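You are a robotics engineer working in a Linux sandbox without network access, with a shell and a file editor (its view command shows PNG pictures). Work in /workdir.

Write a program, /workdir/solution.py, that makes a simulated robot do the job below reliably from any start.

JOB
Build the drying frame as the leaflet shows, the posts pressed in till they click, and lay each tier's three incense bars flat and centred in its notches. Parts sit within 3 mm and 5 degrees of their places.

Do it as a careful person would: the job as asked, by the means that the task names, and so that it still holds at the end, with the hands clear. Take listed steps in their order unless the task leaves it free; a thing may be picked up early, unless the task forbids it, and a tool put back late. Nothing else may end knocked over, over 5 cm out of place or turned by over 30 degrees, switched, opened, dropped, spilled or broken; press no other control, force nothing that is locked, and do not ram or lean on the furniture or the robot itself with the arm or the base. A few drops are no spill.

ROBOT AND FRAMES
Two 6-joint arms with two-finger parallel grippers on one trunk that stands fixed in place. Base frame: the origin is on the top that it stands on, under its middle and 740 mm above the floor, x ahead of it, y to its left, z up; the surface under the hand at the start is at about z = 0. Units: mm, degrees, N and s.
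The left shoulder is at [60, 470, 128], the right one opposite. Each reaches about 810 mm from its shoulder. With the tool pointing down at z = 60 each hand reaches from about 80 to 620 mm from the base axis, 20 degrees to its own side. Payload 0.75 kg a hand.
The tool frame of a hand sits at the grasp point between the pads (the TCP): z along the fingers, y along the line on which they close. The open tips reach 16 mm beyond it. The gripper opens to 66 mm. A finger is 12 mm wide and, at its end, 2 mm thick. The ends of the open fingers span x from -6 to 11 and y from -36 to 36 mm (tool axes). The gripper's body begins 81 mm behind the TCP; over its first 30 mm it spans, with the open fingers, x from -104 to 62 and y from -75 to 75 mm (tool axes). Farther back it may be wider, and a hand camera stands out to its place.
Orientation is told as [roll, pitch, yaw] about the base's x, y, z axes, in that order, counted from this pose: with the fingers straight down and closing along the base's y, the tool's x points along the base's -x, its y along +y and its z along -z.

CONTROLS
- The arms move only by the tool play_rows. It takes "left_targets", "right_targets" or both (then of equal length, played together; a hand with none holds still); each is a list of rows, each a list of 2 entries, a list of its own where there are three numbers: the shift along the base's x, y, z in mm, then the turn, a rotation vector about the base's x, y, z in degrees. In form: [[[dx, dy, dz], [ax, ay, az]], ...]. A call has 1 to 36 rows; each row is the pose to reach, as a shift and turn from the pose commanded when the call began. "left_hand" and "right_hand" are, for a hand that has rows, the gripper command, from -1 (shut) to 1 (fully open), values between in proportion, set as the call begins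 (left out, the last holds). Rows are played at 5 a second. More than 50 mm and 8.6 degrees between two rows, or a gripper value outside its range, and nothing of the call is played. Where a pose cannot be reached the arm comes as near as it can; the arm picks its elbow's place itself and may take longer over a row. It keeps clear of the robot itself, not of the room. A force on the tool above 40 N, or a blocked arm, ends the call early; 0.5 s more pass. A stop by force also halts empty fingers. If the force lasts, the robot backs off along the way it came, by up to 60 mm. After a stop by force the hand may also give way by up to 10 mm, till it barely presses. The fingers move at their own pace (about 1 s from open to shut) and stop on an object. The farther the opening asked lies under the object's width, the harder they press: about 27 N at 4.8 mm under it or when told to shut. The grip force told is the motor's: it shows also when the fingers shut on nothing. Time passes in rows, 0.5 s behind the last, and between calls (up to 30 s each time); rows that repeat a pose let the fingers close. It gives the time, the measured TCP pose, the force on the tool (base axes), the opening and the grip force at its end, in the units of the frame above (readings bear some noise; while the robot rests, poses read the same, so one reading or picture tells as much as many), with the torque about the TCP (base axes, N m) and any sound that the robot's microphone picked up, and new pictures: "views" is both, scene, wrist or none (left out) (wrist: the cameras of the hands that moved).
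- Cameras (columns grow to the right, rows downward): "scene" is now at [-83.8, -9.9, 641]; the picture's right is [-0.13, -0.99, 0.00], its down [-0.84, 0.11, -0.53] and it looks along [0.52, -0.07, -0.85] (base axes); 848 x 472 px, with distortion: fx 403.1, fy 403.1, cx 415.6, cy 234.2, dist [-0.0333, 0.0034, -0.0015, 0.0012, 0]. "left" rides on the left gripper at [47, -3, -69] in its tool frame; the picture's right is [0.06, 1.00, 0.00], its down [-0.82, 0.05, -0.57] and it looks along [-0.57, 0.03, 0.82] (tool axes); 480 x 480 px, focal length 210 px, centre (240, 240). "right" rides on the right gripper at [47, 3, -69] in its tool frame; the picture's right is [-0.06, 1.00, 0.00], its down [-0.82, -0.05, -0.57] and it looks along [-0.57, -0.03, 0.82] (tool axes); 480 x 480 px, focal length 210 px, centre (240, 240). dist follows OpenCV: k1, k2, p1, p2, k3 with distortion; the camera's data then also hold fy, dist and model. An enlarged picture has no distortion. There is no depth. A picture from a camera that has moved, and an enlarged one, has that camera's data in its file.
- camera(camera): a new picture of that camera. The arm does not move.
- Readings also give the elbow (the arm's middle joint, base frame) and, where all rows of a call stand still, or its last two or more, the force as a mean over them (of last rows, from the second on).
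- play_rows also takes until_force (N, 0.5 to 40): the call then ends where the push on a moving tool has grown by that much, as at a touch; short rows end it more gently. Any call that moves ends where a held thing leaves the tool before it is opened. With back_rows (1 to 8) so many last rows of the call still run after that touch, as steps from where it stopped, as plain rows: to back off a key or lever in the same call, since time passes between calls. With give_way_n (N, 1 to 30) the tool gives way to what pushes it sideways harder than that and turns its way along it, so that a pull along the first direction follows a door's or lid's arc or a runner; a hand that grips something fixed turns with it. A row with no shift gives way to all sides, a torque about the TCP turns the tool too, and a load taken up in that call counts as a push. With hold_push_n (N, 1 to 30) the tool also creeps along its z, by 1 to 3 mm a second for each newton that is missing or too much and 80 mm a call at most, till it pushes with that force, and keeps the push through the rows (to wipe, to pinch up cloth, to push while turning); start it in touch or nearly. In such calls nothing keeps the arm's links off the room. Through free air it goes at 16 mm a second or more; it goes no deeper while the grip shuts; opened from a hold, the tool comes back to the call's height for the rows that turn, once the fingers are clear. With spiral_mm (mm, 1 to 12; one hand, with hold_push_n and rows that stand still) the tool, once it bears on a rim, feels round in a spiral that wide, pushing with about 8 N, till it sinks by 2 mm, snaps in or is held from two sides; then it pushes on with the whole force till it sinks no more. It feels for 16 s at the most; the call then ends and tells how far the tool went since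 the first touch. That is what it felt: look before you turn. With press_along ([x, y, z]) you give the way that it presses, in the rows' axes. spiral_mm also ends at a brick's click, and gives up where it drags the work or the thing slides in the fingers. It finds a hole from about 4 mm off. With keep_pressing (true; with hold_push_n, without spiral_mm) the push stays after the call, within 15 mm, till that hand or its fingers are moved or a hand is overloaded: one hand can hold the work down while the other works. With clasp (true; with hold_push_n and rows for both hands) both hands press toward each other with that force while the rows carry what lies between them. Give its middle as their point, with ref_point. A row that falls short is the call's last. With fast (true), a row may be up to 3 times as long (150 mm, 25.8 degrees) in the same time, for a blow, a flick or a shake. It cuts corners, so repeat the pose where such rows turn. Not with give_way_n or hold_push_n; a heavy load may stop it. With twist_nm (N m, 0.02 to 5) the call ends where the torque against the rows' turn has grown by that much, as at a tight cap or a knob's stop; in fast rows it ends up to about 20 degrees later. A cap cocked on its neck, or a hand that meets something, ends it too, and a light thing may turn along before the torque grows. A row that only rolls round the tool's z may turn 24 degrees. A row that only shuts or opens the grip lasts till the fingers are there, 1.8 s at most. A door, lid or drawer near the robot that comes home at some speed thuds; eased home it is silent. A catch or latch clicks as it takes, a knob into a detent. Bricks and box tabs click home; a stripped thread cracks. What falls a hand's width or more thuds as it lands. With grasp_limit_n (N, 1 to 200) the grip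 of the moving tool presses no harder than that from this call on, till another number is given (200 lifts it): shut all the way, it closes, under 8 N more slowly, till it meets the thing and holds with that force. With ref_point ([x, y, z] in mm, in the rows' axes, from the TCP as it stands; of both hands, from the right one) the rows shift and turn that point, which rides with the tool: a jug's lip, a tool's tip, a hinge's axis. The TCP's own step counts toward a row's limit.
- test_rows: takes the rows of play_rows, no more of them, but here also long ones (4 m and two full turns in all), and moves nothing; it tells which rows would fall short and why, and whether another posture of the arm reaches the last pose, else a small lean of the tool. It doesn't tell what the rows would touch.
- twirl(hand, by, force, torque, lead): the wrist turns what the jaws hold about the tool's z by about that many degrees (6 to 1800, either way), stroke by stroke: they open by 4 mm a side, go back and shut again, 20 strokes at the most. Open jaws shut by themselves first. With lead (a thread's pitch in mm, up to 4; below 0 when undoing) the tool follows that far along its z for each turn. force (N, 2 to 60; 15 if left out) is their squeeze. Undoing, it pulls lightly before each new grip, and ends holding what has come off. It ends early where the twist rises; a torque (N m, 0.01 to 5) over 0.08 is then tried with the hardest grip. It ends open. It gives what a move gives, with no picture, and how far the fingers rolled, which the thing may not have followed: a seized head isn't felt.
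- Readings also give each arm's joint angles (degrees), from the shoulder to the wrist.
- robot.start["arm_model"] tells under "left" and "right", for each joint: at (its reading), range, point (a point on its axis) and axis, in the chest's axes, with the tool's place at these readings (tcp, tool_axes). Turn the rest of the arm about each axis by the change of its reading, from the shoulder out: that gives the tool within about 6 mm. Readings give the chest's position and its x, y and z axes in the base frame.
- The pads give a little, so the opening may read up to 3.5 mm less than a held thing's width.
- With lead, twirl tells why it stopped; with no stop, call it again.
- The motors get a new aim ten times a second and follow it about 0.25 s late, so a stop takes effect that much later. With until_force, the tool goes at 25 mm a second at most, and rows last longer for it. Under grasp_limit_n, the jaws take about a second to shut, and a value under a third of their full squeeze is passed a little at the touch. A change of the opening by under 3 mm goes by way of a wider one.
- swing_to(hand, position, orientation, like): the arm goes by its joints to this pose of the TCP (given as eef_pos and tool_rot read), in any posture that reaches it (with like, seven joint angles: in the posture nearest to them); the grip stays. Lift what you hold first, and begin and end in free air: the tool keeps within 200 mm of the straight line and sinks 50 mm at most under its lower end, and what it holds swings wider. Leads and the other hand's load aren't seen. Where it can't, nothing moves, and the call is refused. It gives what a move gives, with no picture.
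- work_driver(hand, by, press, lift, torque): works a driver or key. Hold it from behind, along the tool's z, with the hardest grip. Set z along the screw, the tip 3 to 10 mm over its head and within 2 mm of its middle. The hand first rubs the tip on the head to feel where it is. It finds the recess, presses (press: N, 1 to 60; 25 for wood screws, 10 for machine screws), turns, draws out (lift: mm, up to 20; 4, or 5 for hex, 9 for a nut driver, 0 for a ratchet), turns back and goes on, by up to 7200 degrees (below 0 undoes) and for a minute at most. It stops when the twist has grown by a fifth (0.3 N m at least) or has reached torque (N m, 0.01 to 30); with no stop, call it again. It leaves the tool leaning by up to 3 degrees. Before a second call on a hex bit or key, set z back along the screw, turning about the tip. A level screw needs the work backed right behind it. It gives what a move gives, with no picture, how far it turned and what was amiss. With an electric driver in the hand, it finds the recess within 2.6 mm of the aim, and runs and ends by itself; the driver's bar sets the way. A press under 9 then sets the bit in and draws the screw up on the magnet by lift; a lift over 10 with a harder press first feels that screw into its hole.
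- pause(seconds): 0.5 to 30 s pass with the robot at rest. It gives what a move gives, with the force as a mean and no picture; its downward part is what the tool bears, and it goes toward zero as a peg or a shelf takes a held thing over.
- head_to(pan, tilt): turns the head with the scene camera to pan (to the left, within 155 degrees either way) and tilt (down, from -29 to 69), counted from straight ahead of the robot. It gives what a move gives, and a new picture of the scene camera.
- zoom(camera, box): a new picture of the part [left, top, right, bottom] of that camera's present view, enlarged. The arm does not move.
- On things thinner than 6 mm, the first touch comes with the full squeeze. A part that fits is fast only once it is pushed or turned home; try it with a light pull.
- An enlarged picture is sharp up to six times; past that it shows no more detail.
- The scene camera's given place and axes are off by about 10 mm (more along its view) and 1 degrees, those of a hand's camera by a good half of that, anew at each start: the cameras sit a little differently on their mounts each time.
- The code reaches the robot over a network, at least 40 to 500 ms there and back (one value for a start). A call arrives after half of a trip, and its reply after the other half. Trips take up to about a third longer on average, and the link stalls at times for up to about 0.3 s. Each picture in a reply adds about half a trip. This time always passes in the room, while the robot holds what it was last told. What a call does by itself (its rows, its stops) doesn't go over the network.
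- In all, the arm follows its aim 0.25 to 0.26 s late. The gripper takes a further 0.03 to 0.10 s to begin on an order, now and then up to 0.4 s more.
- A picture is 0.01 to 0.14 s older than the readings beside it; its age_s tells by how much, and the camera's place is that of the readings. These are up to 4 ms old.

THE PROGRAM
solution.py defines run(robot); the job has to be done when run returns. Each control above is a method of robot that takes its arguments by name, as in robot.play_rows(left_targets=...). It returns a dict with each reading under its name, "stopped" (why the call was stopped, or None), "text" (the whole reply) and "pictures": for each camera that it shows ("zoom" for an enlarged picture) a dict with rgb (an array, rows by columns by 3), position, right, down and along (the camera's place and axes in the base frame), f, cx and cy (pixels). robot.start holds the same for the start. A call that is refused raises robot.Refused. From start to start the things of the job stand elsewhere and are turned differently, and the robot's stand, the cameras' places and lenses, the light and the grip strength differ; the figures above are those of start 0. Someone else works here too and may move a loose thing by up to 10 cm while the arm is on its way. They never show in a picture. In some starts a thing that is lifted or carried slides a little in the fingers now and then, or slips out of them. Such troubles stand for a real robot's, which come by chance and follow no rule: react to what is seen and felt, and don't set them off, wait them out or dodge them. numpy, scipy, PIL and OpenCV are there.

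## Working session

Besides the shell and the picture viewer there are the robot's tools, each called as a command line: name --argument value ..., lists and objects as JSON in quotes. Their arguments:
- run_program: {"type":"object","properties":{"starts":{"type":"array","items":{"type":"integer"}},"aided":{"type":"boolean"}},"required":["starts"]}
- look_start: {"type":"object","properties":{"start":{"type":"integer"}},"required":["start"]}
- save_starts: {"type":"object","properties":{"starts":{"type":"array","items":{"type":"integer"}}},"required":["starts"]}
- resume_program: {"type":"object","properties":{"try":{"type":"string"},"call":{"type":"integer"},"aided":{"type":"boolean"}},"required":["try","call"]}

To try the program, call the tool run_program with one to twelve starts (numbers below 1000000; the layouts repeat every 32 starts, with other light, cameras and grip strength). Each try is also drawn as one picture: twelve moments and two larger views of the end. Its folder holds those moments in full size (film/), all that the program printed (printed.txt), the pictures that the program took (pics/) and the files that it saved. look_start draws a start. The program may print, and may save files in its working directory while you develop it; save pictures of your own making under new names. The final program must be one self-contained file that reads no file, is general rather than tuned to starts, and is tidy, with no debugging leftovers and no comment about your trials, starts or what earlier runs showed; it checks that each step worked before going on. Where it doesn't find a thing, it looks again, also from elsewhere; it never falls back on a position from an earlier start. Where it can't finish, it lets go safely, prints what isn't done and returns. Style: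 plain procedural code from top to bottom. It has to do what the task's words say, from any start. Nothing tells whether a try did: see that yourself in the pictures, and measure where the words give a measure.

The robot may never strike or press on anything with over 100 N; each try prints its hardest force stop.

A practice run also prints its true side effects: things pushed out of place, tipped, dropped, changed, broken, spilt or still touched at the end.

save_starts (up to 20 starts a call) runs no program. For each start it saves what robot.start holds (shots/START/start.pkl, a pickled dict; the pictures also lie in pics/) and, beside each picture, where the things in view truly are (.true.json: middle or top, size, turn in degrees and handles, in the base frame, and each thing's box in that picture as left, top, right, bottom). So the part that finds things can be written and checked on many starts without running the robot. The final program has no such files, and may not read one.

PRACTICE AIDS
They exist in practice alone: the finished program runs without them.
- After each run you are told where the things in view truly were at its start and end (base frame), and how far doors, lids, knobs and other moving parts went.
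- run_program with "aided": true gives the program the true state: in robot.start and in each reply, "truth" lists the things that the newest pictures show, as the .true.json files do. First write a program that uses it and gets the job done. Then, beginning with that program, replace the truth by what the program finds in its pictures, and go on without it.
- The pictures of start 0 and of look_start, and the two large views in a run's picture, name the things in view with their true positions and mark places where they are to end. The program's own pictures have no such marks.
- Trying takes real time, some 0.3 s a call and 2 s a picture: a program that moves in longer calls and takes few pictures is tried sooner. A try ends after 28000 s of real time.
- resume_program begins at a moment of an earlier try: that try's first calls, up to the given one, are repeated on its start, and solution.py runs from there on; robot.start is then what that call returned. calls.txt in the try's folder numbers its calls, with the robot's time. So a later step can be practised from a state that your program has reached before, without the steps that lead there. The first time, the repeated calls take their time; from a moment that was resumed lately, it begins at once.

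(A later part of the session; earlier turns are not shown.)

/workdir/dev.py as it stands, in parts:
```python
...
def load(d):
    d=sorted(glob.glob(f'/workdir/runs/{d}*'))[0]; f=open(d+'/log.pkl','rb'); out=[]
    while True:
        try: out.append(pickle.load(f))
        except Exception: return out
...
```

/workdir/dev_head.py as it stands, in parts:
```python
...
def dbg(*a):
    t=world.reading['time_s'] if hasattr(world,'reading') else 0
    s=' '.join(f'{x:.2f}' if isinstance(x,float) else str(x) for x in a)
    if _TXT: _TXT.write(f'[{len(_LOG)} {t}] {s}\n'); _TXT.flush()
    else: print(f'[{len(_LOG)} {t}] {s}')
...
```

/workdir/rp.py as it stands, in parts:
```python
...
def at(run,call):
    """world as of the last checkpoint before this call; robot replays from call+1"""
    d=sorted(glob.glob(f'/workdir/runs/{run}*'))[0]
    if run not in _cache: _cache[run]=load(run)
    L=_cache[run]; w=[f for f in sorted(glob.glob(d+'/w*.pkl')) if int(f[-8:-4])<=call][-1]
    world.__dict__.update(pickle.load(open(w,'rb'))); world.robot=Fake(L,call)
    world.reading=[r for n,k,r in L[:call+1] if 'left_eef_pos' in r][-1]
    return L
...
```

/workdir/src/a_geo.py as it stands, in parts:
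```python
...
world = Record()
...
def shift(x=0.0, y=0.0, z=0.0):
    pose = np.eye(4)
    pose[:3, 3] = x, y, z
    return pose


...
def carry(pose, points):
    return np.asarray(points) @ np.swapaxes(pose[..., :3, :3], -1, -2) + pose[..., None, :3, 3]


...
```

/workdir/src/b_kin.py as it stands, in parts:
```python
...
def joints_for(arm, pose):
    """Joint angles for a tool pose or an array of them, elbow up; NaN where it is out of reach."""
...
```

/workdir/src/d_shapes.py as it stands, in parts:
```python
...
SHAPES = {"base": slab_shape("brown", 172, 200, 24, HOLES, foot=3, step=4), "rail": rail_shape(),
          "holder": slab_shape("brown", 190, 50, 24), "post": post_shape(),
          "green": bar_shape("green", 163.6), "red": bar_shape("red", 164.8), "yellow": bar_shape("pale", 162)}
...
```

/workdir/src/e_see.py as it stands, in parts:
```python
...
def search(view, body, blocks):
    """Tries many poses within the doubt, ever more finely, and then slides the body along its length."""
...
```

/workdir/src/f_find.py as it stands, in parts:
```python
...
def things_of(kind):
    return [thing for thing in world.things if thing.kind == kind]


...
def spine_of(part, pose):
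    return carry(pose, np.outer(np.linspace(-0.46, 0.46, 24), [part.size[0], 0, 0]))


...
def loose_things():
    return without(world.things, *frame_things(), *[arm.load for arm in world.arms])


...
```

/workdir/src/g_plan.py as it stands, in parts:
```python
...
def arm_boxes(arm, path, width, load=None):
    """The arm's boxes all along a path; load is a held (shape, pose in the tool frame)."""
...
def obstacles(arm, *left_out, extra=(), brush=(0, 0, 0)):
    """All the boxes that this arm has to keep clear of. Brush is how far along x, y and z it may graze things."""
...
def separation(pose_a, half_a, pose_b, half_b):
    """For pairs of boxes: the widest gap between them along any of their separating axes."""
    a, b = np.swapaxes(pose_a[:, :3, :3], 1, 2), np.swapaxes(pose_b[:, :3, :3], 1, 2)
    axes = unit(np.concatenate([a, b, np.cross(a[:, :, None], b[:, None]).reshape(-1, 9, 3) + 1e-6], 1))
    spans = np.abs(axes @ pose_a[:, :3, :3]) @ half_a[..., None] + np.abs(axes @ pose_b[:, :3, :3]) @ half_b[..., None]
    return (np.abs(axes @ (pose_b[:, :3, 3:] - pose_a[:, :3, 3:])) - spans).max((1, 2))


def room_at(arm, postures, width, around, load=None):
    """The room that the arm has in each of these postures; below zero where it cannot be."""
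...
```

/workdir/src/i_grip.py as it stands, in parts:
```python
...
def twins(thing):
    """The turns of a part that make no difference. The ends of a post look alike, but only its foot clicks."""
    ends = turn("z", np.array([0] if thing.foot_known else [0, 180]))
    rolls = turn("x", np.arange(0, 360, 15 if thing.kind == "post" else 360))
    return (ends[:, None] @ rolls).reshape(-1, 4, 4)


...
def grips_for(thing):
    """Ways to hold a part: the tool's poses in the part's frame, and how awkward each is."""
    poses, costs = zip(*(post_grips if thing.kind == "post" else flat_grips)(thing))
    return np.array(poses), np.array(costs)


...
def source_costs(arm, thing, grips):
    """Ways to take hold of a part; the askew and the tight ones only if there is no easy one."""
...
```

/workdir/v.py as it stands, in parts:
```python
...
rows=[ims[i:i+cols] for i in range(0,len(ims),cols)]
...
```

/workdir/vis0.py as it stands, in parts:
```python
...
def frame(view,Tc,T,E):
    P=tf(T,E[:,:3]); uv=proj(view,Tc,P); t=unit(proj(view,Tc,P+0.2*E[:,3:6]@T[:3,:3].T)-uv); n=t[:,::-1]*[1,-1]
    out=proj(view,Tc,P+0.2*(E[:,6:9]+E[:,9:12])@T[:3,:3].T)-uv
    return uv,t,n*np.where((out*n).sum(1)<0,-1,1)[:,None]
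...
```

```bash
cd /workdir && cat dev.py; cat t44.py; cat v.py; ls runs/021_start4 runs/021_start4/* | head -80; grep -v -E "settle|eye |place |seat " runs/021_start4/dbg.txt | cut -c1-420 | sed -n '45,110p'
```

```text
import pickle,glob,sys,json
OFFLINE=True
exec(''.join(open(f).read() for f in sorted(glob.glob('/workdir/src/*.py')))+open('/workdir/dev_head.py').read())
from PIL import Image
def load(d):
    d=sorted(glob.glob(f'/workdir/runs/{d}*'))[0]; f=open(d+'/log.pkl','rb'); out=[]
    while True:
        try: out.append(pickle.load(f))
        except Exception: return out
def unpack(r):
    r=dict(r); r['pictures']={c:dict(p,rgb=cv2.imdecode(np.frombuffer(p['rgb'],np.uint8),1)) for c,p in r.get('pictures',{}).items()}; return r
def sheet(ims,cols,fn='/workdir/tmp/a.png',scale=1):
    ims=[Image.fromarray(i) if isinstance(i,np.ndarray) else i for i in ims]
    w=int(max(i.size[0] for i in ims)*scale);h=int(max(i.size[1] for i in ims)*scale)
    S=Image.new('RGB',(w*cols,h*((len(ims)+cols-1)//cols)))
    for i,im in enumerate(ims): S.paste(im.resize((int(im.size[0]*scale),int(im.size[1]*scale)),Image.LANCZOS),((i%cols)*w,(i//cols)*h))
    S.save(fn)
exec(open('dev.py').read())
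L=load(sys.argv[1]); ims=[]
for c in sys.argv[3:]:
    n,k,r=L[int(c)]; r=unpack(r)
    for name,p in r['pictures'].items(): ims.append(p['rgb'])
sheet(ims,int(sys.argv[2]))
import sys,glob
from PIL import Image
cols=int(sys.argv[1]); H=int(sys.argv[2]); fs=[f for a in sys.argv[3:] for f in sorted(glob.glob('/workdir/runs/'+a))]
ims=[Image.open(f).convert('RGB') for f in fs]; ims=[i.resize((i.size[0]*H//i.size[1],H),Image.LANCZOS) for i in ims]
rows=[ims[i:i+cols] for i in range(0,len(ims),cols)]
S=Image.new('RGB',(max(sum(i.size[0] for i in r) for r in rows),H*len(rows)))
for y,r in enumerate(rows):
    x=0
    for i in r: S.paste(i,(x,y*H)); x+=i.size[0]
S.save('/workdir/tmp/a.png'); print([f.split('/')[-1] for f in fs],S.size)
runs/021_start4/calls.txt
runs/021_start4/dbg.txt
runs/021_start4/film.png
runs/021_start4/log.pkl
runs/021_start4/printed.txt
runs/021_start4/solution.py
runs/021_start4/v0057_look0.jpg
runs/021_start4/v0065_aim0.jpg
runs/021_start4/v0065_aim1.jpg
runs/021_start4/v0072_aim0.jpg
runs/021_start4/v0072_aim1.jpg
runs/021_start4/v0083_placed0.jpg
runs/021_start4/v0086_look0.jpg
runs/021_start4/v0094_aim0.jpg
runs/021_start4/v0094_aim1.jpg
runs/021_start4/v0099_aim0.jpg
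runs/021_start4/v0099_aim1.jpg
runs/021_start4/v0109_placed0.jpg
runs/021_start4/v0112_look0.jpg
runs/021_start4/v0132_two0_0.jpg
runs/021_start4/v0132_two0_1.jpg
runs/021_start4/v0133_placed0.jpg
runs/021_start4/v0136_look0.jpg
runs/021_start4/v0144_aim0.jpg
runs/021_start4/v0144_aim1.jpg
runs/021_start4/v0147_aim0.jpg
runs/021_start4/v0147_aim1.jpg
runs/021_start4/v0151_aim0.jpg
runs/021_start4/v0151_aim1.jpg
runs/021_start4/v0163_placed0.jpg
runs/021_start4/v0166_look0.jpg
runs/021_start4/v0179_placed0.jpg
runs/021_start4/v0183_look0.jpg
runs/021_start4/v0195_placed0.jpg
runs/021_start4/v0197_placed0.jpg
runs/021_start4/v0199_placed0.jpg
runs/021_start4/v0201_placed0.jpg
runs/021_start4/v0203_placed0.jpg
runs/021_start4/v0205_placed0.jpg
runs/021_start4/v0207_placed0.jpg
runs/021_start4/v0209_placed0.jpg
runs/021_start4/v0211_placed0.jpg
runs/021_start4/w0054.pkl
runs/021_start4/w0082.pkl
runs/021_start4/w0108.pkl
runs/021_start4/w0132.pkl
runs/021_start4/w0162.pkl
runs/021_start4/w0178.pkl
runs/021_start4/w0194.pkl
runs/021_start4/w0196.pkl
runs/021_start4/w0198.pkl
runs/021_start4/w0200.pkl
runs/021_start4/w0202.pkl
runs/021_start4/w0204.pkl
runs/021_start4/w0206.pkl
runs/021_start4/w0208.pkl
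runs/021_start4/w0210.pkl

runs/021_start4:
calls.txt
dbg.txt
film
film.png
log.pkl
pics
printed.txt
solution.py
v0057_look0.jpg
v0065_aim0.jpg
v0065_aim1.jpg
v0072_aim0.jpg
v0072_aim1.jpg
v0083_placed0.jpg
v0086_look0.jpg
v0094_aim0.jpg
v0094_aim1.jpg
v0099_aim0.jpg
v0099_aim1.jpg
v0109_placed0.jpg
v0112_look0.jpg
[119 334.8] INJECT post [395.12 264.76 141.45] [0.95 0.28 0.13]
[120 334.8] SOUND thud
[123 339.4] MISHAP the post has slipped out
[127 348.4] find frame 1 [-0.12 -0.15  0.    0.    0.   -0.04] [0.97]
[127 348.4] gone post [316.16 295.52  62.99] 0.00 0.88
[132 365.9] tied [0.04 0.05 1.04 0.01 0.35 0.23]
[132 365.9] two views 0 [346.12 261.52   5.82] [ 0.01 -0.12] [1.   0.98] [49. 97.] 1.02 [ 0.45 -0.19  0.16]
[132 365.9] [('holder', [385.0, 307.0], 10), ('rail', [381.0, -190.0], 177), ('rail', [111.0, -180.0], 66), ('rail', [414.0, -279.0], 8), ('rail', [414.0, 149.0], 0), ('rail', [422.0, 104.0], 0), ('rail', [420.0, 204.0], 177), ('green', [293.0, 144.0], 89), ('green', [226.0, 162.0], 106), ('green', [67.0, 154.0], 121), ('red', [158.0, 5.0], 97), ('red', [246.0, -57.0], 89), ('red', [278.0, -35.0], 89), ('yellow', [47
[133 365.9] frame [0.12 0.14 0.   0.   0.   0.04] [0.96]
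[133 365.9] placed post [-0.1   0.1   0.03  0.    0.02  0.04] [0.88] [78.] 0.88 0.92
[133 365.9] placed post [ 0.05 -0.07  0.1   0.   -0.06  0.02] [0.96] [77.] 0.96 0.92
[133 365.9] plan post left 1.45 [309.48 301.12  62.99] [49.75  0.   -7.83] [-0.92  0.    0.38] 36.00 True [63. 60. 52.]
[136 378.2] look post [ 1.1  -0.38 -0.01 -0.47 -0.46  0.  ] [0.99] [80.] 0.99 0.88
[138 383.4] down [ 0.26 -0.31 -0.37]
[140 385.9] shut 10.80 24.70 [-0.07 -0.42 -0.32 -0.17  0.06 -0.05]
[144 394.0] frame [-0.12  0.02  0.    0.    0.    0.  ] [0.93]
[144 394.0] load [ 0.53  0.17 -1.02 -0.13 -0.24  0.28] [0.82 0.71] 86 | [ 0.67  0.15 -1.04 -0.   -0.24  0.23] [0.8  0.72] 82 | [ 0.76  0.15 -1.03 -0.04 -0.26  0.17] [0.8  0.73] 83 |
[144 394.0] aim frame [-0.06 -0.31  0.66 -0.1  -0.28  0.12] [0.93 0.96] [346. 215.] held [ 0.55  0.16 -1.01 -0.14 -0.21  0.26] [0.81 0.75] [80. 28.]
[147 398.0] frame [ 0.04 -0.05  0.    0.    0.   -0.  ] [0.93]
[147 398.0] load [ 0.33 -0.04  0.05 -0.18 -0.01  0.01] [0.74 0.75] 81 | [ 0.62 -0.07  0.07 -0.12 -0.06 -0.1 ] [0.75 0.7 ] 80 | [ 0.59 -0.07  0.07 -0.11 -0.05 -0.08] [0.75 0.73] 80 |
[147 398.0] aim frame [-0.27 -0.13  0.83 -0.12 -0.26  0.1 ] [0.93 0.96] [346. 203.] held [ 0.3  -0.03  0.05 -0.19  0.    0.01] [0.74 0.79] [81. 28.]
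[151 404.1] frame [-0.04  0.03  0.    0.    0.    0.  ] [0.95]
[151 404.1] load [-0.12  0.03 -0.05 -0.06  0.01 -0.11] [0.78 0.79] 85 | [-0.25  0.03 -0.06 -0.06  0.04 -0.04] [0.78 0.77] 85 | [-0.12  0.03 -0.05 -0.1   0.   -0.12] [0.78 0.83] 87 |
[151 404.1] aim frame [ 0.04 -0.11  0.68 -0.08 -0.33  0.12] [0.95 0.95] [345. 181.] held [-0.1   0.03 -0.04 -0.08  0.02 -0.11] [0.78 0.8 ] [80. 30.]
[155 413.4] entered [-0.73  1.17 -2.63] [-2.2, 0.9, -2.1]
[156 415.5] seated [ 0.8  -1.23  1.8 ] [1.5, -0.6, 3.5] False
[157 415.5] SOUND snap
[157 417.3] press 3 [ 0.05 -0.38 -0.12 -0.12  0.02  0.  ] [-1.2, 2.1, 6.9] True
[163 429.7] frame [ 0.13 -0.01  0.    0.    0.    0.  ] [0.94]
[163 429.7] placed post [-0.15  0.1   0.03 -0.    0.03  0.03] [0.87] [78.] 0.87 0.92
[163 429.7] placed post [ 0.17 -0.07  0.16  0.   -0.03  0.  ] [0.92] [77.] 0.92 0.92
[163 429.7] placed post [-0.06 -0.1  -0.04  0.    0.03  0.  ] [0.92] [77.] 0.92 0.92
[163 429.7] plan green left 10.01 [292.75 143.75   5.5 ] [ 7.5  0.  12.5] [ 0.  0. -1.] 39.00 False [210.    0.    5.5]
[166 441.4] look green [-0.53 -1.37 -0.07  0.    0.    0.16] [0.97] [107.] 0.97 0.96
[169 448.1] down [ 0.77 -1.58 -0.09]
[171 451.6] shut 13.60 12.20 [ 0.1  -0.66  0.28  0.06 -0.06  0.06]
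[179 470.6] frame [-0.01 -0.    0.    0.    0.    0.  ] [0.95]
[179 470.6] placed post [-0.15  0.11  0.04  0.    0.03  0.02] [0.9] [78.] 0.82 0.92
[179 470.6] placed post [ 0.16 -0.07  0.15 -0.   -0.04  0.  ] [0.92] [77.] 0.92 0.92
[179 470.6] placed post [-0.05 -0.11 -0.04 -0.    0.03  0.  ] [0.94] [77.] 0.94 0.92
[179 470.6] plan rail left 10.03 [420.   204.11  14.  ] [20.5  0.   9. ] [ 0.  0. -1.] 46.00 False [135. 200.  14.]
[183 486.3] look rail [-0.67 -0.22  1.76  0.02 -0.01 -0.04] [0.96] [130.] 0.96 0.92
[185 491.7] down [-0.24  1.17  1.17]
[187 494.2] shut 21.10 25.10 [-0.6   0.62  1.25 -0.23 -0.08  0.08]
[195 515.5] frame [ 0.  0.  0.  0.  0. -0.] [0.95]
[195 515.5] placed post [-0.13  0.1   0.04  0.    0.02  0.03] [0.9] [78.] 0.90 0.92
[195 515.5] placed post [ 0.21 -0.08  0.16 -0.   -0.05  0.01] [0.91] [77.] 0.91 0.92
[195 515.5] placed post [-0.05 -0.11 -0.04 -0.    0.04  0.  ] [0.95] [77.] 0.95 0.92
[195 515.5] MISHAP no way to bring a post to its place
[196 515.5] find frame 1 [-0.14 -0.12  0.    0.    0.   -0.03] [0.96]
[196 515.5] [('holder', [385.0, 307.0], 10), ('rail', [381.0, -190.0], 177), ('rail', [111.0, -180.0], 66), ('rail', [414.0, -279.0], 8), ('rail', [414.0, 149.0], 0), ('rail', [422.0, 104.0], 0), ('rail', [135.0, 200.0], -60), ('green', [210.0, 0.0], -90), ('green', [226.0, 162.0], 106), ('green', [67.0, 154.0], 121), ('red', [158.0, 5.0], 97), ('red', [246.0, -57.0], 89), ('red', [278.0, -35.0], 89), ('yellow', [471
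[197 515.5] frame [0.13 0.15 0.   0.   0.   0.03] [0.94]
[197 515.5] placed post [-0.13  0.1   0.04 -0.    0.02  0.03] [0.9] [78.] 0.90 0.92
[197 515.5] placed post [ 0.05 -0.05  0.14 -0.   -0.02  0.  ] [0.91] [77.] 0.91 0.92
[197 515.5] placed post [-0.06 -0.1  -0.06 -0.    0.05 -0.  ] [0.95] [77.] 0.95 0.92
[197 515.5] MISHAP no way to bring a post to its place
[198 515.5] find frame 1 [-0.13 -0.16  0.    0.    0.   -0.03] [0.95]
[198 515.5] [('holder', [385.0, 307.0], 10), ('rail', [381.0, -190.0], 177), ('rail', [111.0, -180.0], 66), ('rail', [414.0, -279.0], 8), ('rail', [414.0, 149.0], 0), ('rail', [422.0, 104.0], 0), ('rail', [135.0, 200.0], -60), ('green', [210.0, 0.0], -90), ('green', [226.0, 162.0], 106), ('green', [67.0, 154.0], 121), ('red', [158.0, 5.0], 97), ('red', [246.0, -57.0], 89), ('red', [278.0, -35.0], 89), ('yellow', [471
[199 515.5] frame [0.14 0.15 0.   0.   0.   0.03] [0.95]
[199 515.5] placed post [-0.11  0.1   0.03  0.    0.02  0.04] [0.88] [78.] 0.88 0.92
[199 515.5] placed post [ 0.04 -0.05  0.14 -0.   -0.03  0.01] [0.94] [77.] 0.94 0.92
[199 515.5] placed post [-0.04 -0.1  -0.05 -0.    0.06 -0.01] [0.94] [77.] 0.94 0.92
[199 515.5] MISHAP no way to bring a post to its place
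[200 515.5] find frame 1 [-0.12 -0.15  0.    0.    0.   -0.04] [0.96]
[200 515.5] [('holder', [385.0, 307.0], 10), ('rail', [381.0, -190.0], 177), ('rail', [111.0, -180.0], 66), ('rail', [414.0, -279.0], 8), ('rail', [414.0, 149.0], 0), ('rail', [422.0, 104.0], 0), ('rail', [135.0, 200.0], -60), ('green', [210.0, 0.0], -90), ('green', [226.0, 162.0], 106), ('green', [67.0, 154.0], 121), ('red', [158.0, 5.0], 97), ('red', [246.0, -57.0], 89), ('red', [278.0, -35.0], 89), ('yellow', [471
[201 515.5] frame [0.13 0.14 0.   0.   0.   0.03] [0.95]
```

```bash
cd /workdir && python3 t44.py 021_start4 2 196 131 130 2>&1 | tail -3; python3 v.py 2 480 '021_start4/v0132*' '021_start4/film/*11*'; ls runs/021_start4/film
```

```text
['v0132_two0_0.jpg', 'v0132_two0_1.jpg', '11_575s.png'] (1336, 960)
00_0s.png
01_33s.png
02_56s.png
03_92s.png
04_125s.png
05_154s.png
06_213s.png
07_253s.png
08_318s.png
09_398s.png
10_465s.png
11_575s.png
```

View /workdir/tmp/a.png

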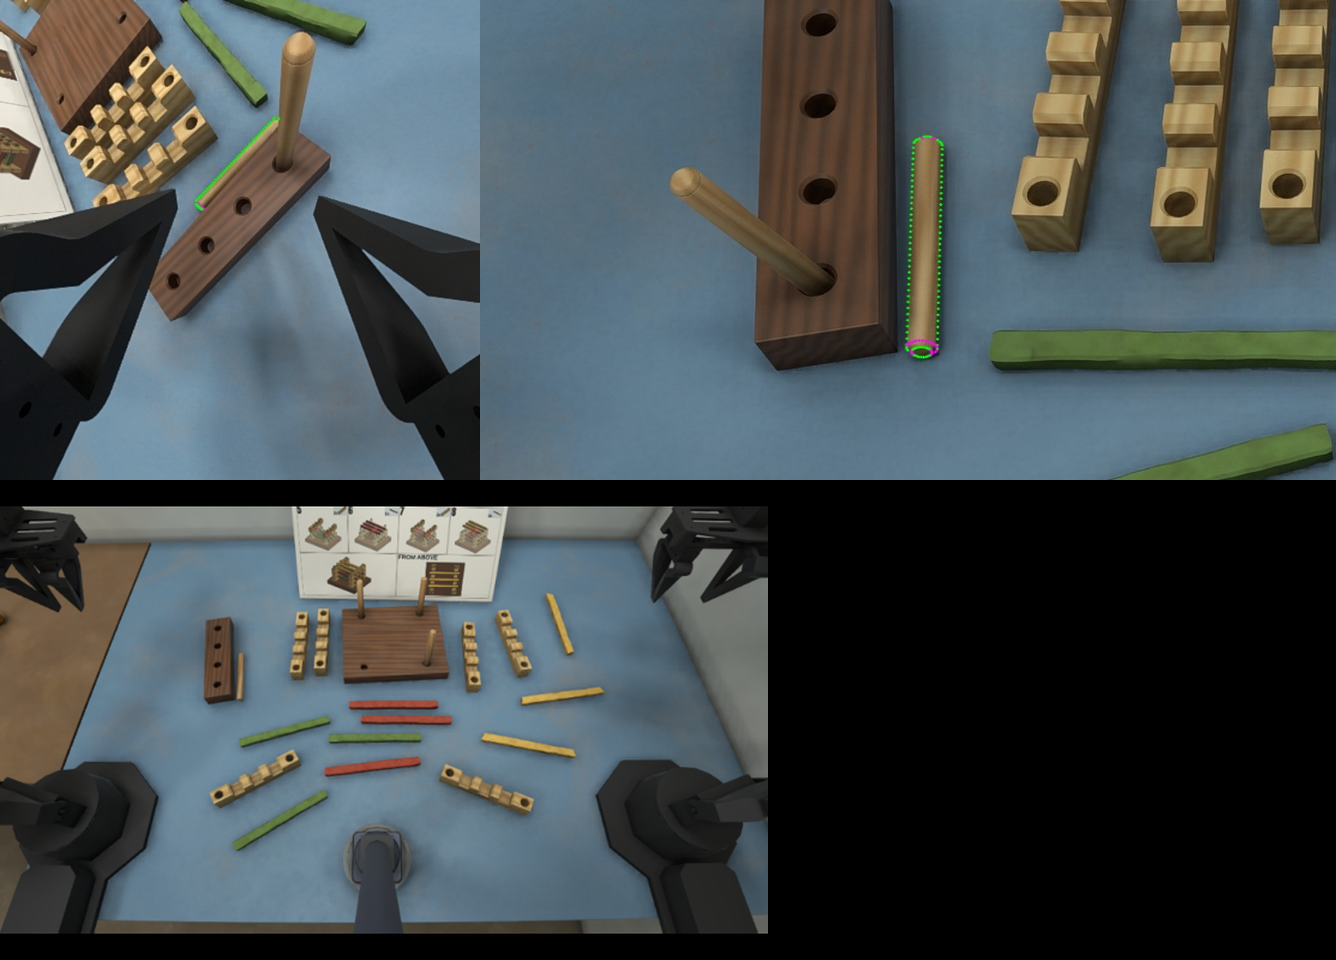

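```bash
cd /workdir && cat > t48.py <<'EOF'
exec(open('rp.py').read())
import time
L=at('021_start4',196)
post=[t for t in loose_things() if t.kind=='post'][0]; holder=things_of('holder')[0]
print(post.pose, holder.pose, carry(inv(holder.pose),spine_of(SHAPES['post'],post.pose)[[0,-1]]))
grips=grips_for(post)
for arm in world.arms:
    t=time.time()
    for w in source_costs(arm,post,grips[0]):
        i=w.cost.argmin(); print(arm.name,w.cost.min(),np.isfinite(w.cost).sum(),grips[0][i][:3,3],grips[0][i][:3,2],w.pose[i][2,:3],w.width[i])
    print(time.time()-t)
EOF
python3 t48.py
```

```text
[[  0.99  -0.12   0.   346.  ]
 [  0.12   0.99   0.   261.44]
 [  0.     0.     1.     6.  ]
 [  0.     0.     0.     1.  ]] [[  0.99  -0.17   0.   384.96]
 [  0.17   0.99   0.   307.39]
 [  0.     0.     1.    12.  ]
 [  0.     0.     0.     1.  ]] [[-95.73 -36.52  -6.  ]
 [  3.53 -41.03  -6.  ]]
left inf 0 [35.27  0.   13.84] [ 0.26  0.   -0.97] [0. 0. 1.] 36.0
left inf 0 [35.27  0.   13.84] [ 0.26  0.   -0.97] [0. 0. 1.] 20.0
left inf 0 [35.27  0.   13.84] [ 0.26  0.   -0.97] [0. 0. 1.] 20.0
1.4392852783203125
right inf 0 [35.27  0.   13.84] [ 0.26  0.   -0.97] [0. 0. 1.] 36.0
right inf 0 [35.27  0.   13.84] [ 0.26  0.   -0.97] [0. 0. 1.] 20.0
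right inf 0 [35.27  0.   13.84] [ 0.26  0.   -0.97] [0. 0. 1.] 20.0
0.046163320541381836
```

```bash
cd /workdir && cat >> t48.py <<'EOF'
arm=world.arms[0]; part=SHAPES['post']
for brush in (0,4,8):
  around=obstacles(arm,post,extra=[(part,post.pose)],brush=np.array([brush,brush,0]))
  poses=((post.pose@twins(post))[:,None]@grips[0]).reshape(-1,4,4)
  rooms=np.array([room_at(arm,joints_for(arm,shift(z=h)@poses),20,around) for h in (0,6,20,45)])
  best=np.argsort(-rooms.min(0))[:4]
  for i in best:
    q=joints_for(arm,poses[i]); print(brush,rooms[:,i],poses[i][:3,3],poses[i][:3,2],q)
    P,H=arm_boxes(arm,q,20); S=np.array([[separation(P[0,a][None],H[a][None],around[0][b][None],around[1][b][None])[0] for b in range(len(around[0]))] for a in range(len(H))])
    print('   ',[(a,b,round(S[a,b],1)) for a,b in zip(*np.nonzero(S<3))], len(around[0]))
EOF
python3 t48.py | tail -24
```

```text
0 [-1. -1. -1. -1.] [336.04 260.21  -6.19] [0.13 0.02 0.99] [ -40.41   85.01   90.31  150.36  168.79 -161.97]
    [(np.int64(1), np.int64(0), np.float64(-147.2)), (np.int64(1), np.int64(29), np.float64(-32.0)), (np.int64(1), np.int64(48), np.float64(-29.8)), (np.int64(7), np.int64(0), np.float64(-1.2)), (np.int64(8), np.int64(0), np.float64(-6.3)), (np.int64(9), np.int64(0), np.float64(-16.4)), (np.int64(10), np.int64(0), np.float64(-36.8)), (np.int64(11), np.int64(0), np.float64(-18.2)), (np.int64(12), np.int64(29), np.float64(-0.5)), (np.int64(13), np.int64(0), np.float64(-1.2)), (np.int64(13), np.int64(29), np.float64(-2.9)), (np.int64(14), np.int64(0), np.float64(-6.3)), (np.int64(14), np.int64(29), np.float64(0.2)), (np.int64(15), np.int64(0), np.float64(-16.4)), (np.int64(16), np.int64(0), np.float64(-36.8)), (np.int64(17), np.int64(0), np.float64(-18.2))] 49
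0 [-1. -1. -1. -1.] [339.15 260.6   -6.97] [-0.13 -0.02  0.99] [ -34.06   86.31   81.18 -144.14  171.58 -103.58]
    [(np.int64(1), np.int64(0), np.float64(-144.4)), (np.int64(1), np.int64(29), np.float64(-62.6)), (np.int64(1), np.int64(48), np.float64(-18.7)), (np.int64(7), np.int64(0), np.float64(-1.3)), (np.int64(8), np.int64(0), np.float64(-6.5)), (np.int64(9), np.int64(0), np.float64(-17.1)), (np.int64(10), np.int64(0), np.float64(-35.7)), (np.int64(11), np.int64(0), np.float64(-16.9)), (np.int64(12), np.int64(29), np.float64(-0.5)), (np.int64(13), np.int64(0), np.float64(-1.3)), (np.int64(13), np.int64(29), np.float64(-2.9)), (np.int64(14), np.int64(0), np.float64(-6.5)), (np.int64(14), np.int64(29), np.float64(0.4)), (np.int64(15), np.int64(0), np.float64(-17.1)), (np.int64(16), np.int64(0), np.float64(-35.7)), (np.int64(17), np.int64(0), np.float64(-16.9))] 49
0 [-1. -1. -1. -1.] [324.26 258.76  -6.97] [-0.13 -0.02  0.99] [ -35.64   85.88   83.85 -132.97  173.05  -90.75]
    [(np.int64(1), np.int64(0), np.float64(-145.5)), (np.int64(1), np.int64(29), np.float64(-57.8)), (np.int64(1), np.int64(48), np.float64(-23.4)), (np.int64(7), np.int64(0), np.float64(-1.3)), (np.int64(8), np.int64(0), np.float64(-6.5)), (np.int64(9), np.int64(0), np.float64(-17.1)), (np.int64(10), np.int64(0), np.float64(-35.7)), (np.int64(11), np.int64(0), np.float64(-16.9)), (np.int64(12), np.int64(29), np.float64(-1.2)), (np.int64(13), np.int64(0), np.float64(-1.3)), (np.int64(13), np.int64(29), np.float64(-3.5)), (np.int64(14), np.int64(0), np.float64(-6.5)), (np.int64(14), np.int64(29), np.float64(0.4)), (np.int64(15), np.int64(0), np.float64(-17.1)), (np.int64(16), np.int64(0), np.float64(-35.7)), (np.int64(17), np.int64(0), np.float64(-16.9))] 49
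0 [-1. -1. -1. -1.] [309.37 256.92  -6.97] [-0.13 -0.02  0.99] [ -37.33   85.54   86.34 -117.64  174.09  -73.65]
    [(np.int64(1), np.int64(0), np.float64(-146.2)), (np.int64(1), np.int64(29), np.float64(-48.8)), (np.int64(1), np.int64(48), np.float64(-28.0)), (np.int64(7), np.int64(0), np.float64(-1.3)), (np.int64(8), np.int64(0), np.float64(-6.5)), (np.int64(9), np.int64(0), np.float64(-17.1)), (np.int64(10), np.int64(0), np.float64(-35.7)), (np.int64(11), np.int64(0), np.float64(-16.9)), (np.int64(12), np.int64(29), np.float64(-1.9)), (np.int64(13), np.int64(0), np.float64(-1.3)), (np.int64(13), np.int64(29), np.float64(-4.2)), (np.int64(14), np.int64(0), np.float64(-6.5)), (np.int64(14), np.int64(29), np.float64(0.4)), (np.int64(15), np.int64(0), np.float64(-17.1)), (np.int64(16), np.int64(0), np.float64(-35.7)), (np.int64(17), np.int64(0), np.float64(-16.9))] 49
4 [-0.1   2.57  5.29 26.96] [380.9  262.14  19.37] [-0.29  0.22 -0.93] [-33.57  29.02  92.24   1.24  79.8  136.96]
    [(np.int64(6), np.int64(48), np.float64(2.7)), (np.int64(7), np.int64(48), np.float64(2.7)), (np.int64(8), np.int64(48), np.float64(2.7)), (np.int64(9), np.int64(29), np.float64(0.9)), (np.int64(12), np.int64(0), np.float64(-0.1)), (np.int64(12), np.int64(48), np.float64(2.7))] 49
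4 [-0.1   2.57  4.61 26.78] [366.01 260.3   19.37] [-0.29  0.22 -0.93] [-34.83  27.22  95.42   0.78  78.44 135.84]
    [(np.int64(6), np.int64(48), np.float64(2.7)), (np.int64(7), np.int64(48), np.float64(2.7)), (np.int64(8), np.int64(48), np.float64(2.7)), (np.int64(9), np.int64(29), np.float64(0.2)), (np.int64(12), np.int64(0), np.float64(-0.1)), (np.int64(12), np.int64(48), np.float64(2.7))] 49
4 [-0.1   2.47  4.58 26.77] [367.65 260.36  19.92] [-0.41  0.19 -0.89] [-32.46  30.98  90.44  -3.39  85.21 138.58]
    [(np.int64(6), np.int64(48), np.float64(2.7)), (np.int64(7), np.int64(48), np.float64(2.7)), (np.int64(8), np.int64(29), np.float64(2.9)), (np.int64(8), np.int64(48), np.float64(2.7)), (np.int64(9), np.int64(29), np.float64(-0.0)), (np.int64(12), np.int64(0), np.float64(-0.1)), (np.int64(12), np.int64(48), np.float64(2.7))] 49
4 [-0.1   0.8   5.3  26.96] [388.89 263.58  17.7 ] [-0.41  0.19 -0.89] [-30.77  33.91  85.6   -2.62  87.19 -40.06]
    [(np.int64(6), np.int64(0), np.float64(-0.1)), (np.int64(6), np.int64(48), np.float64(2.7)), (np.int64(12), np.int64(48), np.float64(2.7)), (np.int64(13), np.int64(48), np.float64(2.7)), (np.int64(14), np.int64(48), np.float64(2.7)), (np.int64(15), np.int64(29), np.float64(0.4)), (np.int64(16), np.int64(29), np.float64(0.9))] 49
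8 [ 0.48  1.11  8.18 22.8 ] [385.73 266.35  18.19] [-0.13 -0.02 -0.99] [-29.69  20.2  104.96  -5.12  60.96 -34.  ]
    [(np.int64(15), np.int64(29), np.float64(0.5)), (np.int64(16), np.int64(29), np.float64(1.2))] 49
8 [ 0.41  0.41  7.04 22.8 ] [384.21 266.16  17.8 ] [ 0.  0. -1.] [-32.16  16.74 110.28   0.    52.99 -39.2 ]
    [(np.int64(15), np.int64(29), np.float64(0.4))] 49
8 [ 0.3   1.17  7.91 22.8 ] [380.46 265.7   19.84] [-0.26 -0.03 -0.97] [-28.04  23.11 100.9   -9.19  68.62 149.23]
    [(np.int64(9), np.int64(29), np.float64(0.3)), (np.int64(10), np.int64(29), np.float64(0.3))] 49
8 [ 0.3   0.34  7.05 22.8 ] [382.63 265.97  18.97] [ 0.13  0.02 -0.99] [-34.93  13.63 115.3    7.01  45.69 -46.63]
    [(np.int64(15), np.int64(29), np.float64(0.3)), (np.int64(16), np.int64(29), np.float64(2.3))] 49
```

```bash
cd /workdir && for d in runs/*; do if [ -f $d/dbg.txt ]; then n=$(grep -c INJECT $d/dbg.txt); s=$(grep -c "slipped" $d/dbg.txt); p=$(grep -c " shut " $d/dbg.txt); m=$(grep -c MISHAP $d/dbg.txt); echo "$(basename $d) inj=$n slip=$s picks=$p mis=$m"; fi; done | column -c 200; grep -B12 -A3 slipped runs/017_start4/dbg.txt | cut -c1-200
```

```text
[74 207.7] seated [ 0.75 -0.1   2.34] [1.2, -0.6, 1.3] False
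[75 207.7] SOUND snap
[75 209.6] press 3 [ 0.24  0.65  0.15 -0.13 -0.17  0.18] [0.2, -0.8, 5.1] True
[81 222.2] frame [-0.04  0.16  0.    0.    0.    0.02] [0.97]
[81 222.2] placed post [ 0.15 -0.09  0.13 -0.   -0.05  0.  ] [0.95] [77.] 0.95 0.92
[81 222.2] plan post left 0.80 [407.47 310.87  62.89] [48.64  0.   -9.03] [-0.87  0.    0.5 ] 36.00 True [-63. -60.  52.]
[84 239.1] look post [-0.68 -0.4  -0.02  0.04 -0.06 -0.  ] [1.] [28.] 1.00 0.88
[84 239.1] settle [ 1.5   0.21 17.87 -0.14 -0.    0.17]
[85 241.6] settle [ 0.15 -0.94  0.12 -0.31 -0.29 -0.1 ]
[86 244.3] down [ 0.17  0.66 -0.83]
[88 246.8] shut 10.80 25.30 [-0.26  1.22 -0.71  0.04 -0.05  0.19]
[90 249.4] STOPPED stopped in row 10 (left hand): the held thing left the tool; the commanded pose is now the measured one
[90 252.1] MISHAP the post has slipped out
[94 263.8] MISHAP the left arm fell short
[95 265.9] MISHAP the left arm fell short
[96 268.0] MISHAP the left arm fell shortbash: column: command not found
```

```bash
cd /workdir && for d in runs/*; do if [ -f $d/dbg.txt ]; then n=$(grep -c INJECT $d/dbg.txt); s=$(grep -c "slipped" $d/dbg.txt); p=$(grep -c " shut " $d/dbg.txt); m=$(grep -c MISHAP $d/dbg.txt); echo -n "$(basename $d) i$n s$s p$p m$m; "; fi; done; echo; grep -l "left the tool" runs/*/dbg.txt runs/*/calls.txt runs/*/printed.txt 2>/dev/null; python3 - <<'EOF'
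import glob,re
# biggest in-hand slides seen in non-injected runs
for d in sorted(glob.glob('/workdir/runs/01[5-8]*')):
    try: T=open(d+'/dbg.txt').read().splitlines()
    except: continue
    kind=None
    for l in T:
        m=re.search(r'\] plan (\w+)',l)
        if m: kind=m.group(1)
        m=re.search(r'aim frame.*held \[([^\]]*)\]',l)
        if m:
            v=[float(x) for x in m.group(1).split()]
            if max(abs(v[0]),abs(v[2]))>3.5 or abs(v[4])>3: print(d[-11:],l[:14],kind,v)
EOF
```

```text
008_start0 i0 s0 p0 m0; 009_start13 i0 s0 p0 m0; 009_start19 i0 s0 p0 m0; 009_start4 i0 s0 p0 m0; 009_start7 i0 s0 p0 m0; 010_start13 i0 s0 p1 m0; 010_start17 i0 s0 p1 m0; 010_start4 i0 s0 p1 m0; 011_start4 i0 s0 p0 m0; 012_start4 i0 s0 p0 m0; 013_start4 i0 s0 p0 m0; 014_start13 i0 s0 p16 m0; 014_start17 i0 s0 p16 m0; 014_start4 i0 s0 p0 m0; 016_start0 i0 s0 p0 m0; 016_start1 i0 s0 p0 m0; 016_start2 i0 s0 p0 m0; 016_start3 i0 s0 p0 m0; 016_start4 i0 s0 p0 m0; 016_start5 i0 s0 p0 m0; 017_start0 i0 s0 p20 m0; 017_start1 i0 s0 p20 m0; 017_start2 i0 s0 p21 m0; 017_start3 i0 s0 p21 m1; 017_start4 i0 s1 p2 m14; 017_start5 i0 s0 p22 m2; 018_start10 i0 s0 p24 m0; 018_start11 i0 s0 p0 m0; 018_start12 i0 s0 p20 m0; 018_start13 i0 s0 p0 m0; 018_start14 i0 s0 p20 m1; 018_start15 i0 s0 p19 m0; 018_start16 i0 s0 p0 m0; 018_start17 i0 s0 p0 m0; 018_start6 i0 s0 p21 m0; 018_start7 i0 s0 p19 m0; 018_start8 i0 s0 p22 m0; 018_start9 i0 s0 p0 m0; 019_start0 i2 s2 p12 m11; 019_start1 i2 s2 p5 m11; 019_start2 i3 s4 p21 m12; 019_start3 i2 s2 p4 m11; 020_start0 i2 s2 p6 m11; 020_start1 i6 s7 p18 m7; 020_start2 i6 s6 p20 m15; 020_start3 i2 s2 p6 m11; 020_start5 i2 s2 p6 m11; 021_start4 i1 s1 p6 m10; 021_start5 i1 s1 p3 m18; 021_start6 i5 s6 p28 m10; 021_start7 i4 s4 p25 m4; 021_start9 i5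 s5 p28 m5; 
runs/017_start4/dbg.txt
runs/019_start2/dbg.txt
runs/020_start1/dbg.txt
runs/021_start6/dbg.txt
/017_start1 [117 299.2] ai post [3.62, 0.03, -0.55, -0.09, -0.38, -0.04]
/017_start1 [502 1166.3] a rail [-0.18, -0.06, -0.51, 0.03, 3.11, -0.03]
/017_start3 [441 1080.2] a rail [0.17, -0.08, -1.41, -0.62, -4.91, 1.29]
/017_start5 [502 1207.4] a rail [0.12, -0.12, -0.82, 0.08, 3.43, 0.14]
018_start12 [515 1881.8] a yellow [3.85, -0.01, -0.45, 0.27, 0.13, -0.01]
018_start14 [93 422.5] aim post [2.64, 0.21, 2.73, -0.01, 4.46, -0.08]
018_start14 [151 633.9] ai post [3.79, 0.1, 1.44, -0.01, -0.38, -0.18]
```

```bash
cd /workdir && for r in 019_start2 020_start1 021_start6; do echo == $r; grep -v -E "settle|eye |place |seat |placed|frame " runs/$r/dbg.txt | grep -B7 -A2 "left the tool" | cut -c1-200; done
```

```text
== 019_start2
[322 919.7] shut 0.10 11.40 [ 0.46  1.32  0.55  0.25 -0.2  -0.14]
[323 921.1] MISHAP the green does not lie between the fingers as it should
[326 926.3] [('holder', [343.0, 288.0], 2), ('rail', [466.0, -304.0], 2), ('rail', [599.0, 322.0], 65), ('rail', [461.0, -379.0], 166), ('rail', [454.0, 230.0], 1), ('green', [183.0, 266.0], 93), ('gr
[326 926.3] plan green right 5.47 [244.85   3.51  10.01] [34.49 15.99  0.  ] [-0.26 -0.97 -0.  ] 35.00 False [110.     0.    10.03]
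[329 950.5] look green [ 1.68  0.05  2.56  1.2   0.26 -1.35] [0.8] [96.] 0.80 0.96
[331 955.9] down [-0.   -0.18 -0.52]
[333 959.2] shut 10.20 10.60 [-0.33 -1.24 -1.51 -0.15  0.16  0.03]
[337 973.7] STOPPED stopped in row 11 (right hand): the held thing left the tool; the commanded pose is now the measured one
[337 976.5] MISHAP the green has slipped out
[342 988.7] gone red [226.5  -59.87   5.5 ] 0.36 1.00
== 020_start1
[229 584.4] two views -90 [ 438.2  -279.67   28.34] [ 0.21 -0.97] [0.49 0.32] [168. 170.] 0.41 [0.09 0.14 0.25]
[229 584.4] two views 180 [ 441.63 -281.69   23.3 ] [ 0.23 -0.02] [0.46 0.43] [114. 145.] 0.28 [-0.29  0.26  0.28]
[229 584.4] [('holder', [435.0, 262.0], 1), ('rail', [428.0, -241.0], -2), ('rail', [374.0, -199.0], -4), ('rail', [429.0, 101.0], 176), ('rail', [414.0, 197.0], 177), ('rail', [424.0, 147.0], 178), (
[229 584.4] plan rail right 2.40 [ 437.01 -278.05   31.75] [-22.04  19.39  -0.  ] [ 0.13 -0.99 -0.  ] 52.00 False [ 260.  -150.    18.7]
[232 600.7] look rail [-0.89 -1.17 -0.08  0.28  0.04 -0.06] [0.89] [164.] 0.89 1.00
[235 607.7] down [0.3  0.67 0.59]
[237 610.0] shut 27.20 33.30 [ 1.34  0.75  0.78  0.15 -0.13  0.13]
[242 630.1] STOPPED stopped in row 11 (right hand): the held thing left the tool; the commanded pose is now the measured one
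[242 632.8] MISHAP the rail has slipped out
[249 648.8] threaded [ 427.34 -105.45   38.07] [0.] 0.00 0.04
== 021_start6
[316 985.1] tied [ 2.08 -0.7   0.27 -0.13  0.01 -0.05]
[316 985.1] two views 0 [450.96 142.61   9.65] [ 0.01 -0.  ] [0.91 0.92] [95. 65.] 0.94 [ 0.23 -0.78 -0.94]
[317 987.6] [('holder', [388.0, 309.0], 3), ('rail', [407.0, -223.0], 179), ('rail', [418.0, 244.0], 7), ('rail', [632.0, 306.0], 100), ('rail', [391.0, -329.0], 92), ('rail', [391.0, 144.0], 163), ('
[318 987.6] plan post left 16.90 [450.96 142.61   9.65] [36.9   0.   12.97] [ 0.13  0.   -0.99] 26.00 True [-63.  60.  52.]
[321 1003.3] look post [-2.57 -1.91 -0.25  0.06  0.18 -0.06] [1.] [53.] 1.00 0.83
[323 1008.9] down [0.28 1.19 0.36]
[325 1011.8] shut 10.50 29.80 [ 0.17  0.38  0.61 -0.    0.06  0.23]
[326 1011.8] STOPPED stopped in row 10 (left hand): the held thing left the tool; the commanded pose is now the measured one
[326 1014.6] MISHAP the post has slipped out
[337 1048.5] tied [-0.19  0.66  1.98  0.09 -0.01 -0.06]
```

```bash
cd /workdir && cat > t49.py <<'EOF'
exec(open('dev.py').read())
for run,cs in (('017_start4',range(87,93)),('021_start6',range(324,329))):
    L=load(run)
    for c in cs:
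        n,k,r=L[c]; rows=k.get('left_targets'); print(c,n,{a:b for a,b in k.items() if 'targets' not in a},len(rows or []),np.round(rows[-1][0],1) if rows else '',r['time_s'],r['left_eef_pos'],r['left_width'],r['left_finger_force'],r['stopped'],r.get('heard'))
        if r['stopped']: print(np.round([x[0] for x in rows],1).tolist()); print(r['text'][:600])
EOF
python3 t49.py; python3 v.py 2 480 '017_start4/film/1[01]*' '021_start6/v032[1-9]*' '021_start6/v0337*'
```

```text
87 play_rows {'left_hand': -1.0, 'grasp_limit_n': 200} 1 [0. 0. 0.] 245.5 [394.4, 319.0, 107.1] 10.8 24.8 None None
88 play_rows {} 3 [0. 0. 0.] 246.8 [394.5, 318.9, 107.2] 10.8 25.3 None None
89 play_rows {} 10 [-0.7  1.3 27.2] 249.4 [395.4, 317.7, 135.5] 10.7 25.1 None None
90 play_rows {} 21 [ -41.8 -404.6   13.5] 252.1 [428.1, 105.8, 164.7] 0.1 19.8 stopped in row 10 (left hand): the held thing left the tool; the commanded pose is now the measured one None
[[5.2, -13.4, 18.3], [15.0, -41.2, 24.2], [22.9, -69.7, 29.0], [28.8, -98.9, 32.9], [32.7, -128.5, 35.7], [34.4, -158.4, 37.5], [34.0, -188.4, 38.4], [31.4, -218.2, 38.3], [26.7, -247.8, 37.4], [19.8, -276.9, 35.5], [10.8, -305.3, 32.8], [-0.3, -332.8, 29.3], [-13.5, -359.4, 25.0], [-28.6, -384.7, 20.0], [-39.2, -400.2, 16.5], [-44.3, -407.2, 14.0], [-45.0, -404.9, 22.7], [-45.0, -404.9, 20.3], [-45.0, -404.9, 20.3], [-45.0, -404.9, 20.3], [-41.8, -404.6, 13.5]]
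time_s: 252.1
left_eef_pos: [428.1, 105.8, 164.7]
left_tool_rot: [-3.7, 28.1, 161.1]
left_force: [3.2, -2.0, 0.5]
left_wrist_torque: [0.02, 0.06, -0.03]
left_width: 0.1
left_finger_force: 19.8
left_joint angles: [51.5, 17.5, 0.0, 83.1, -21.2, 58.8, -138.7]
left_elbow: [153.3, 353.1, 396.3]
right_eef_pos: [292.0, -392.3, 275.6]
right_tool_rot: [2.1, -1.1, 2.6]
right_force: [0.5, -0.3, -0.5]
right_wrist_torque: [-0.02, 0.04, -0.02]
right_width: 65.9
right_finger_force: 0.1
right_joint angles: [17.0, -22.1, 0.0, 103.2, 1.8, 97.3, 14.6]
right_elbow: [3.3, -487.3, 429.6]
left joints allow a turn ab
91 play_rows {'left_hand': -1.0} 1 [0. 0. 0.] 252.9 [428.2, 106.6, 164.6] 0.1 19.6 None None
92 play_rows {} 5 [0. 0. 0.] 254.6 [428.1, 106.8, 164.7] 0.1 19.4 None None
324 play_rows {'left_hand': -1.0, 'grasp_limit_n': 200} 1 [0. 0. 0.] 1010.4 [488.9, 125.0, 21.8] 10.5 29.6 None None
325 play_rows {} 3 [0. 0. 0.] 1011.8 [488.9, 124.7, 22.0] 10.5 29.8 None None
326 play_rows {} 10 [-0.6  0.9 28.7] 1014.6 [489.3, 124.0, 51.3] 0.0 23.7 stopped in row 10 (left hand): the held thing left the tool; the commanded pose is now the measured one None
[[1.8, -1.0, 12.7], [1.1, -1.2, 20.7], [0.8, -1.0, 28.7], [0.6, -0.9, 33.8], [0.5, -0.8, 36.4], [0.4, -0.7, 37.7], [0.4, -0.7, 38.3], [0.4, -0.7, 38.3], [0.4, -0.7, 38.3], [-0.6, 0.9, 28.7]]
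time_s: 1014.6
left_eef_pos: [489.3, 124.0, 51.3]
left_tool_rot: [-1.9, -8.2, -17.1]
left_force: [1.6, -1.7, 0.2]
left_wrist_torque: [0.01, 0.05, -0.02]
left_width: 0.0
left_finger_force: 23.7
left_joint angles: [39.4, 38.3, 0.0, 66.7, -1.5, 66.7, 22.6]
left_elbow: [240.8, 324.0, 326.1]
right_eef_pos: [289.9, -389.2, 276.5]
right_tool_rot: [4.9, -0.5, -3.2]
right_force: [0.3, 1.1, 0.5]
right_wrist_torque: [0.0, -0.01, 0.0]
right_width: 66.0
right_finger_force: 0.0
right_joint angles: [15.7, -22.5, 0.0, 103.4, 4.5, 97.0, 19.5]
right_elbow: [2.4, -485.8, 428.2]
left joints allow a turn about the
327 play_rows {'left_hand': -1.0} 1 [0. 0. 0.] 1015.6 [489.3, 124.1, 51.2] 0.0 23.6 None None
328 play_rows {} 5 [0. 0. 0.] 1017.5 [489.2, 124.2, 51.0] 0.0 23.6 None None
['10_244s.png', '11_290s.png', 'v0321_look0.jpg', 'v0337_two0_0.jpg', 'v0337_two0_1.jpg'] (1536, 1440)
```

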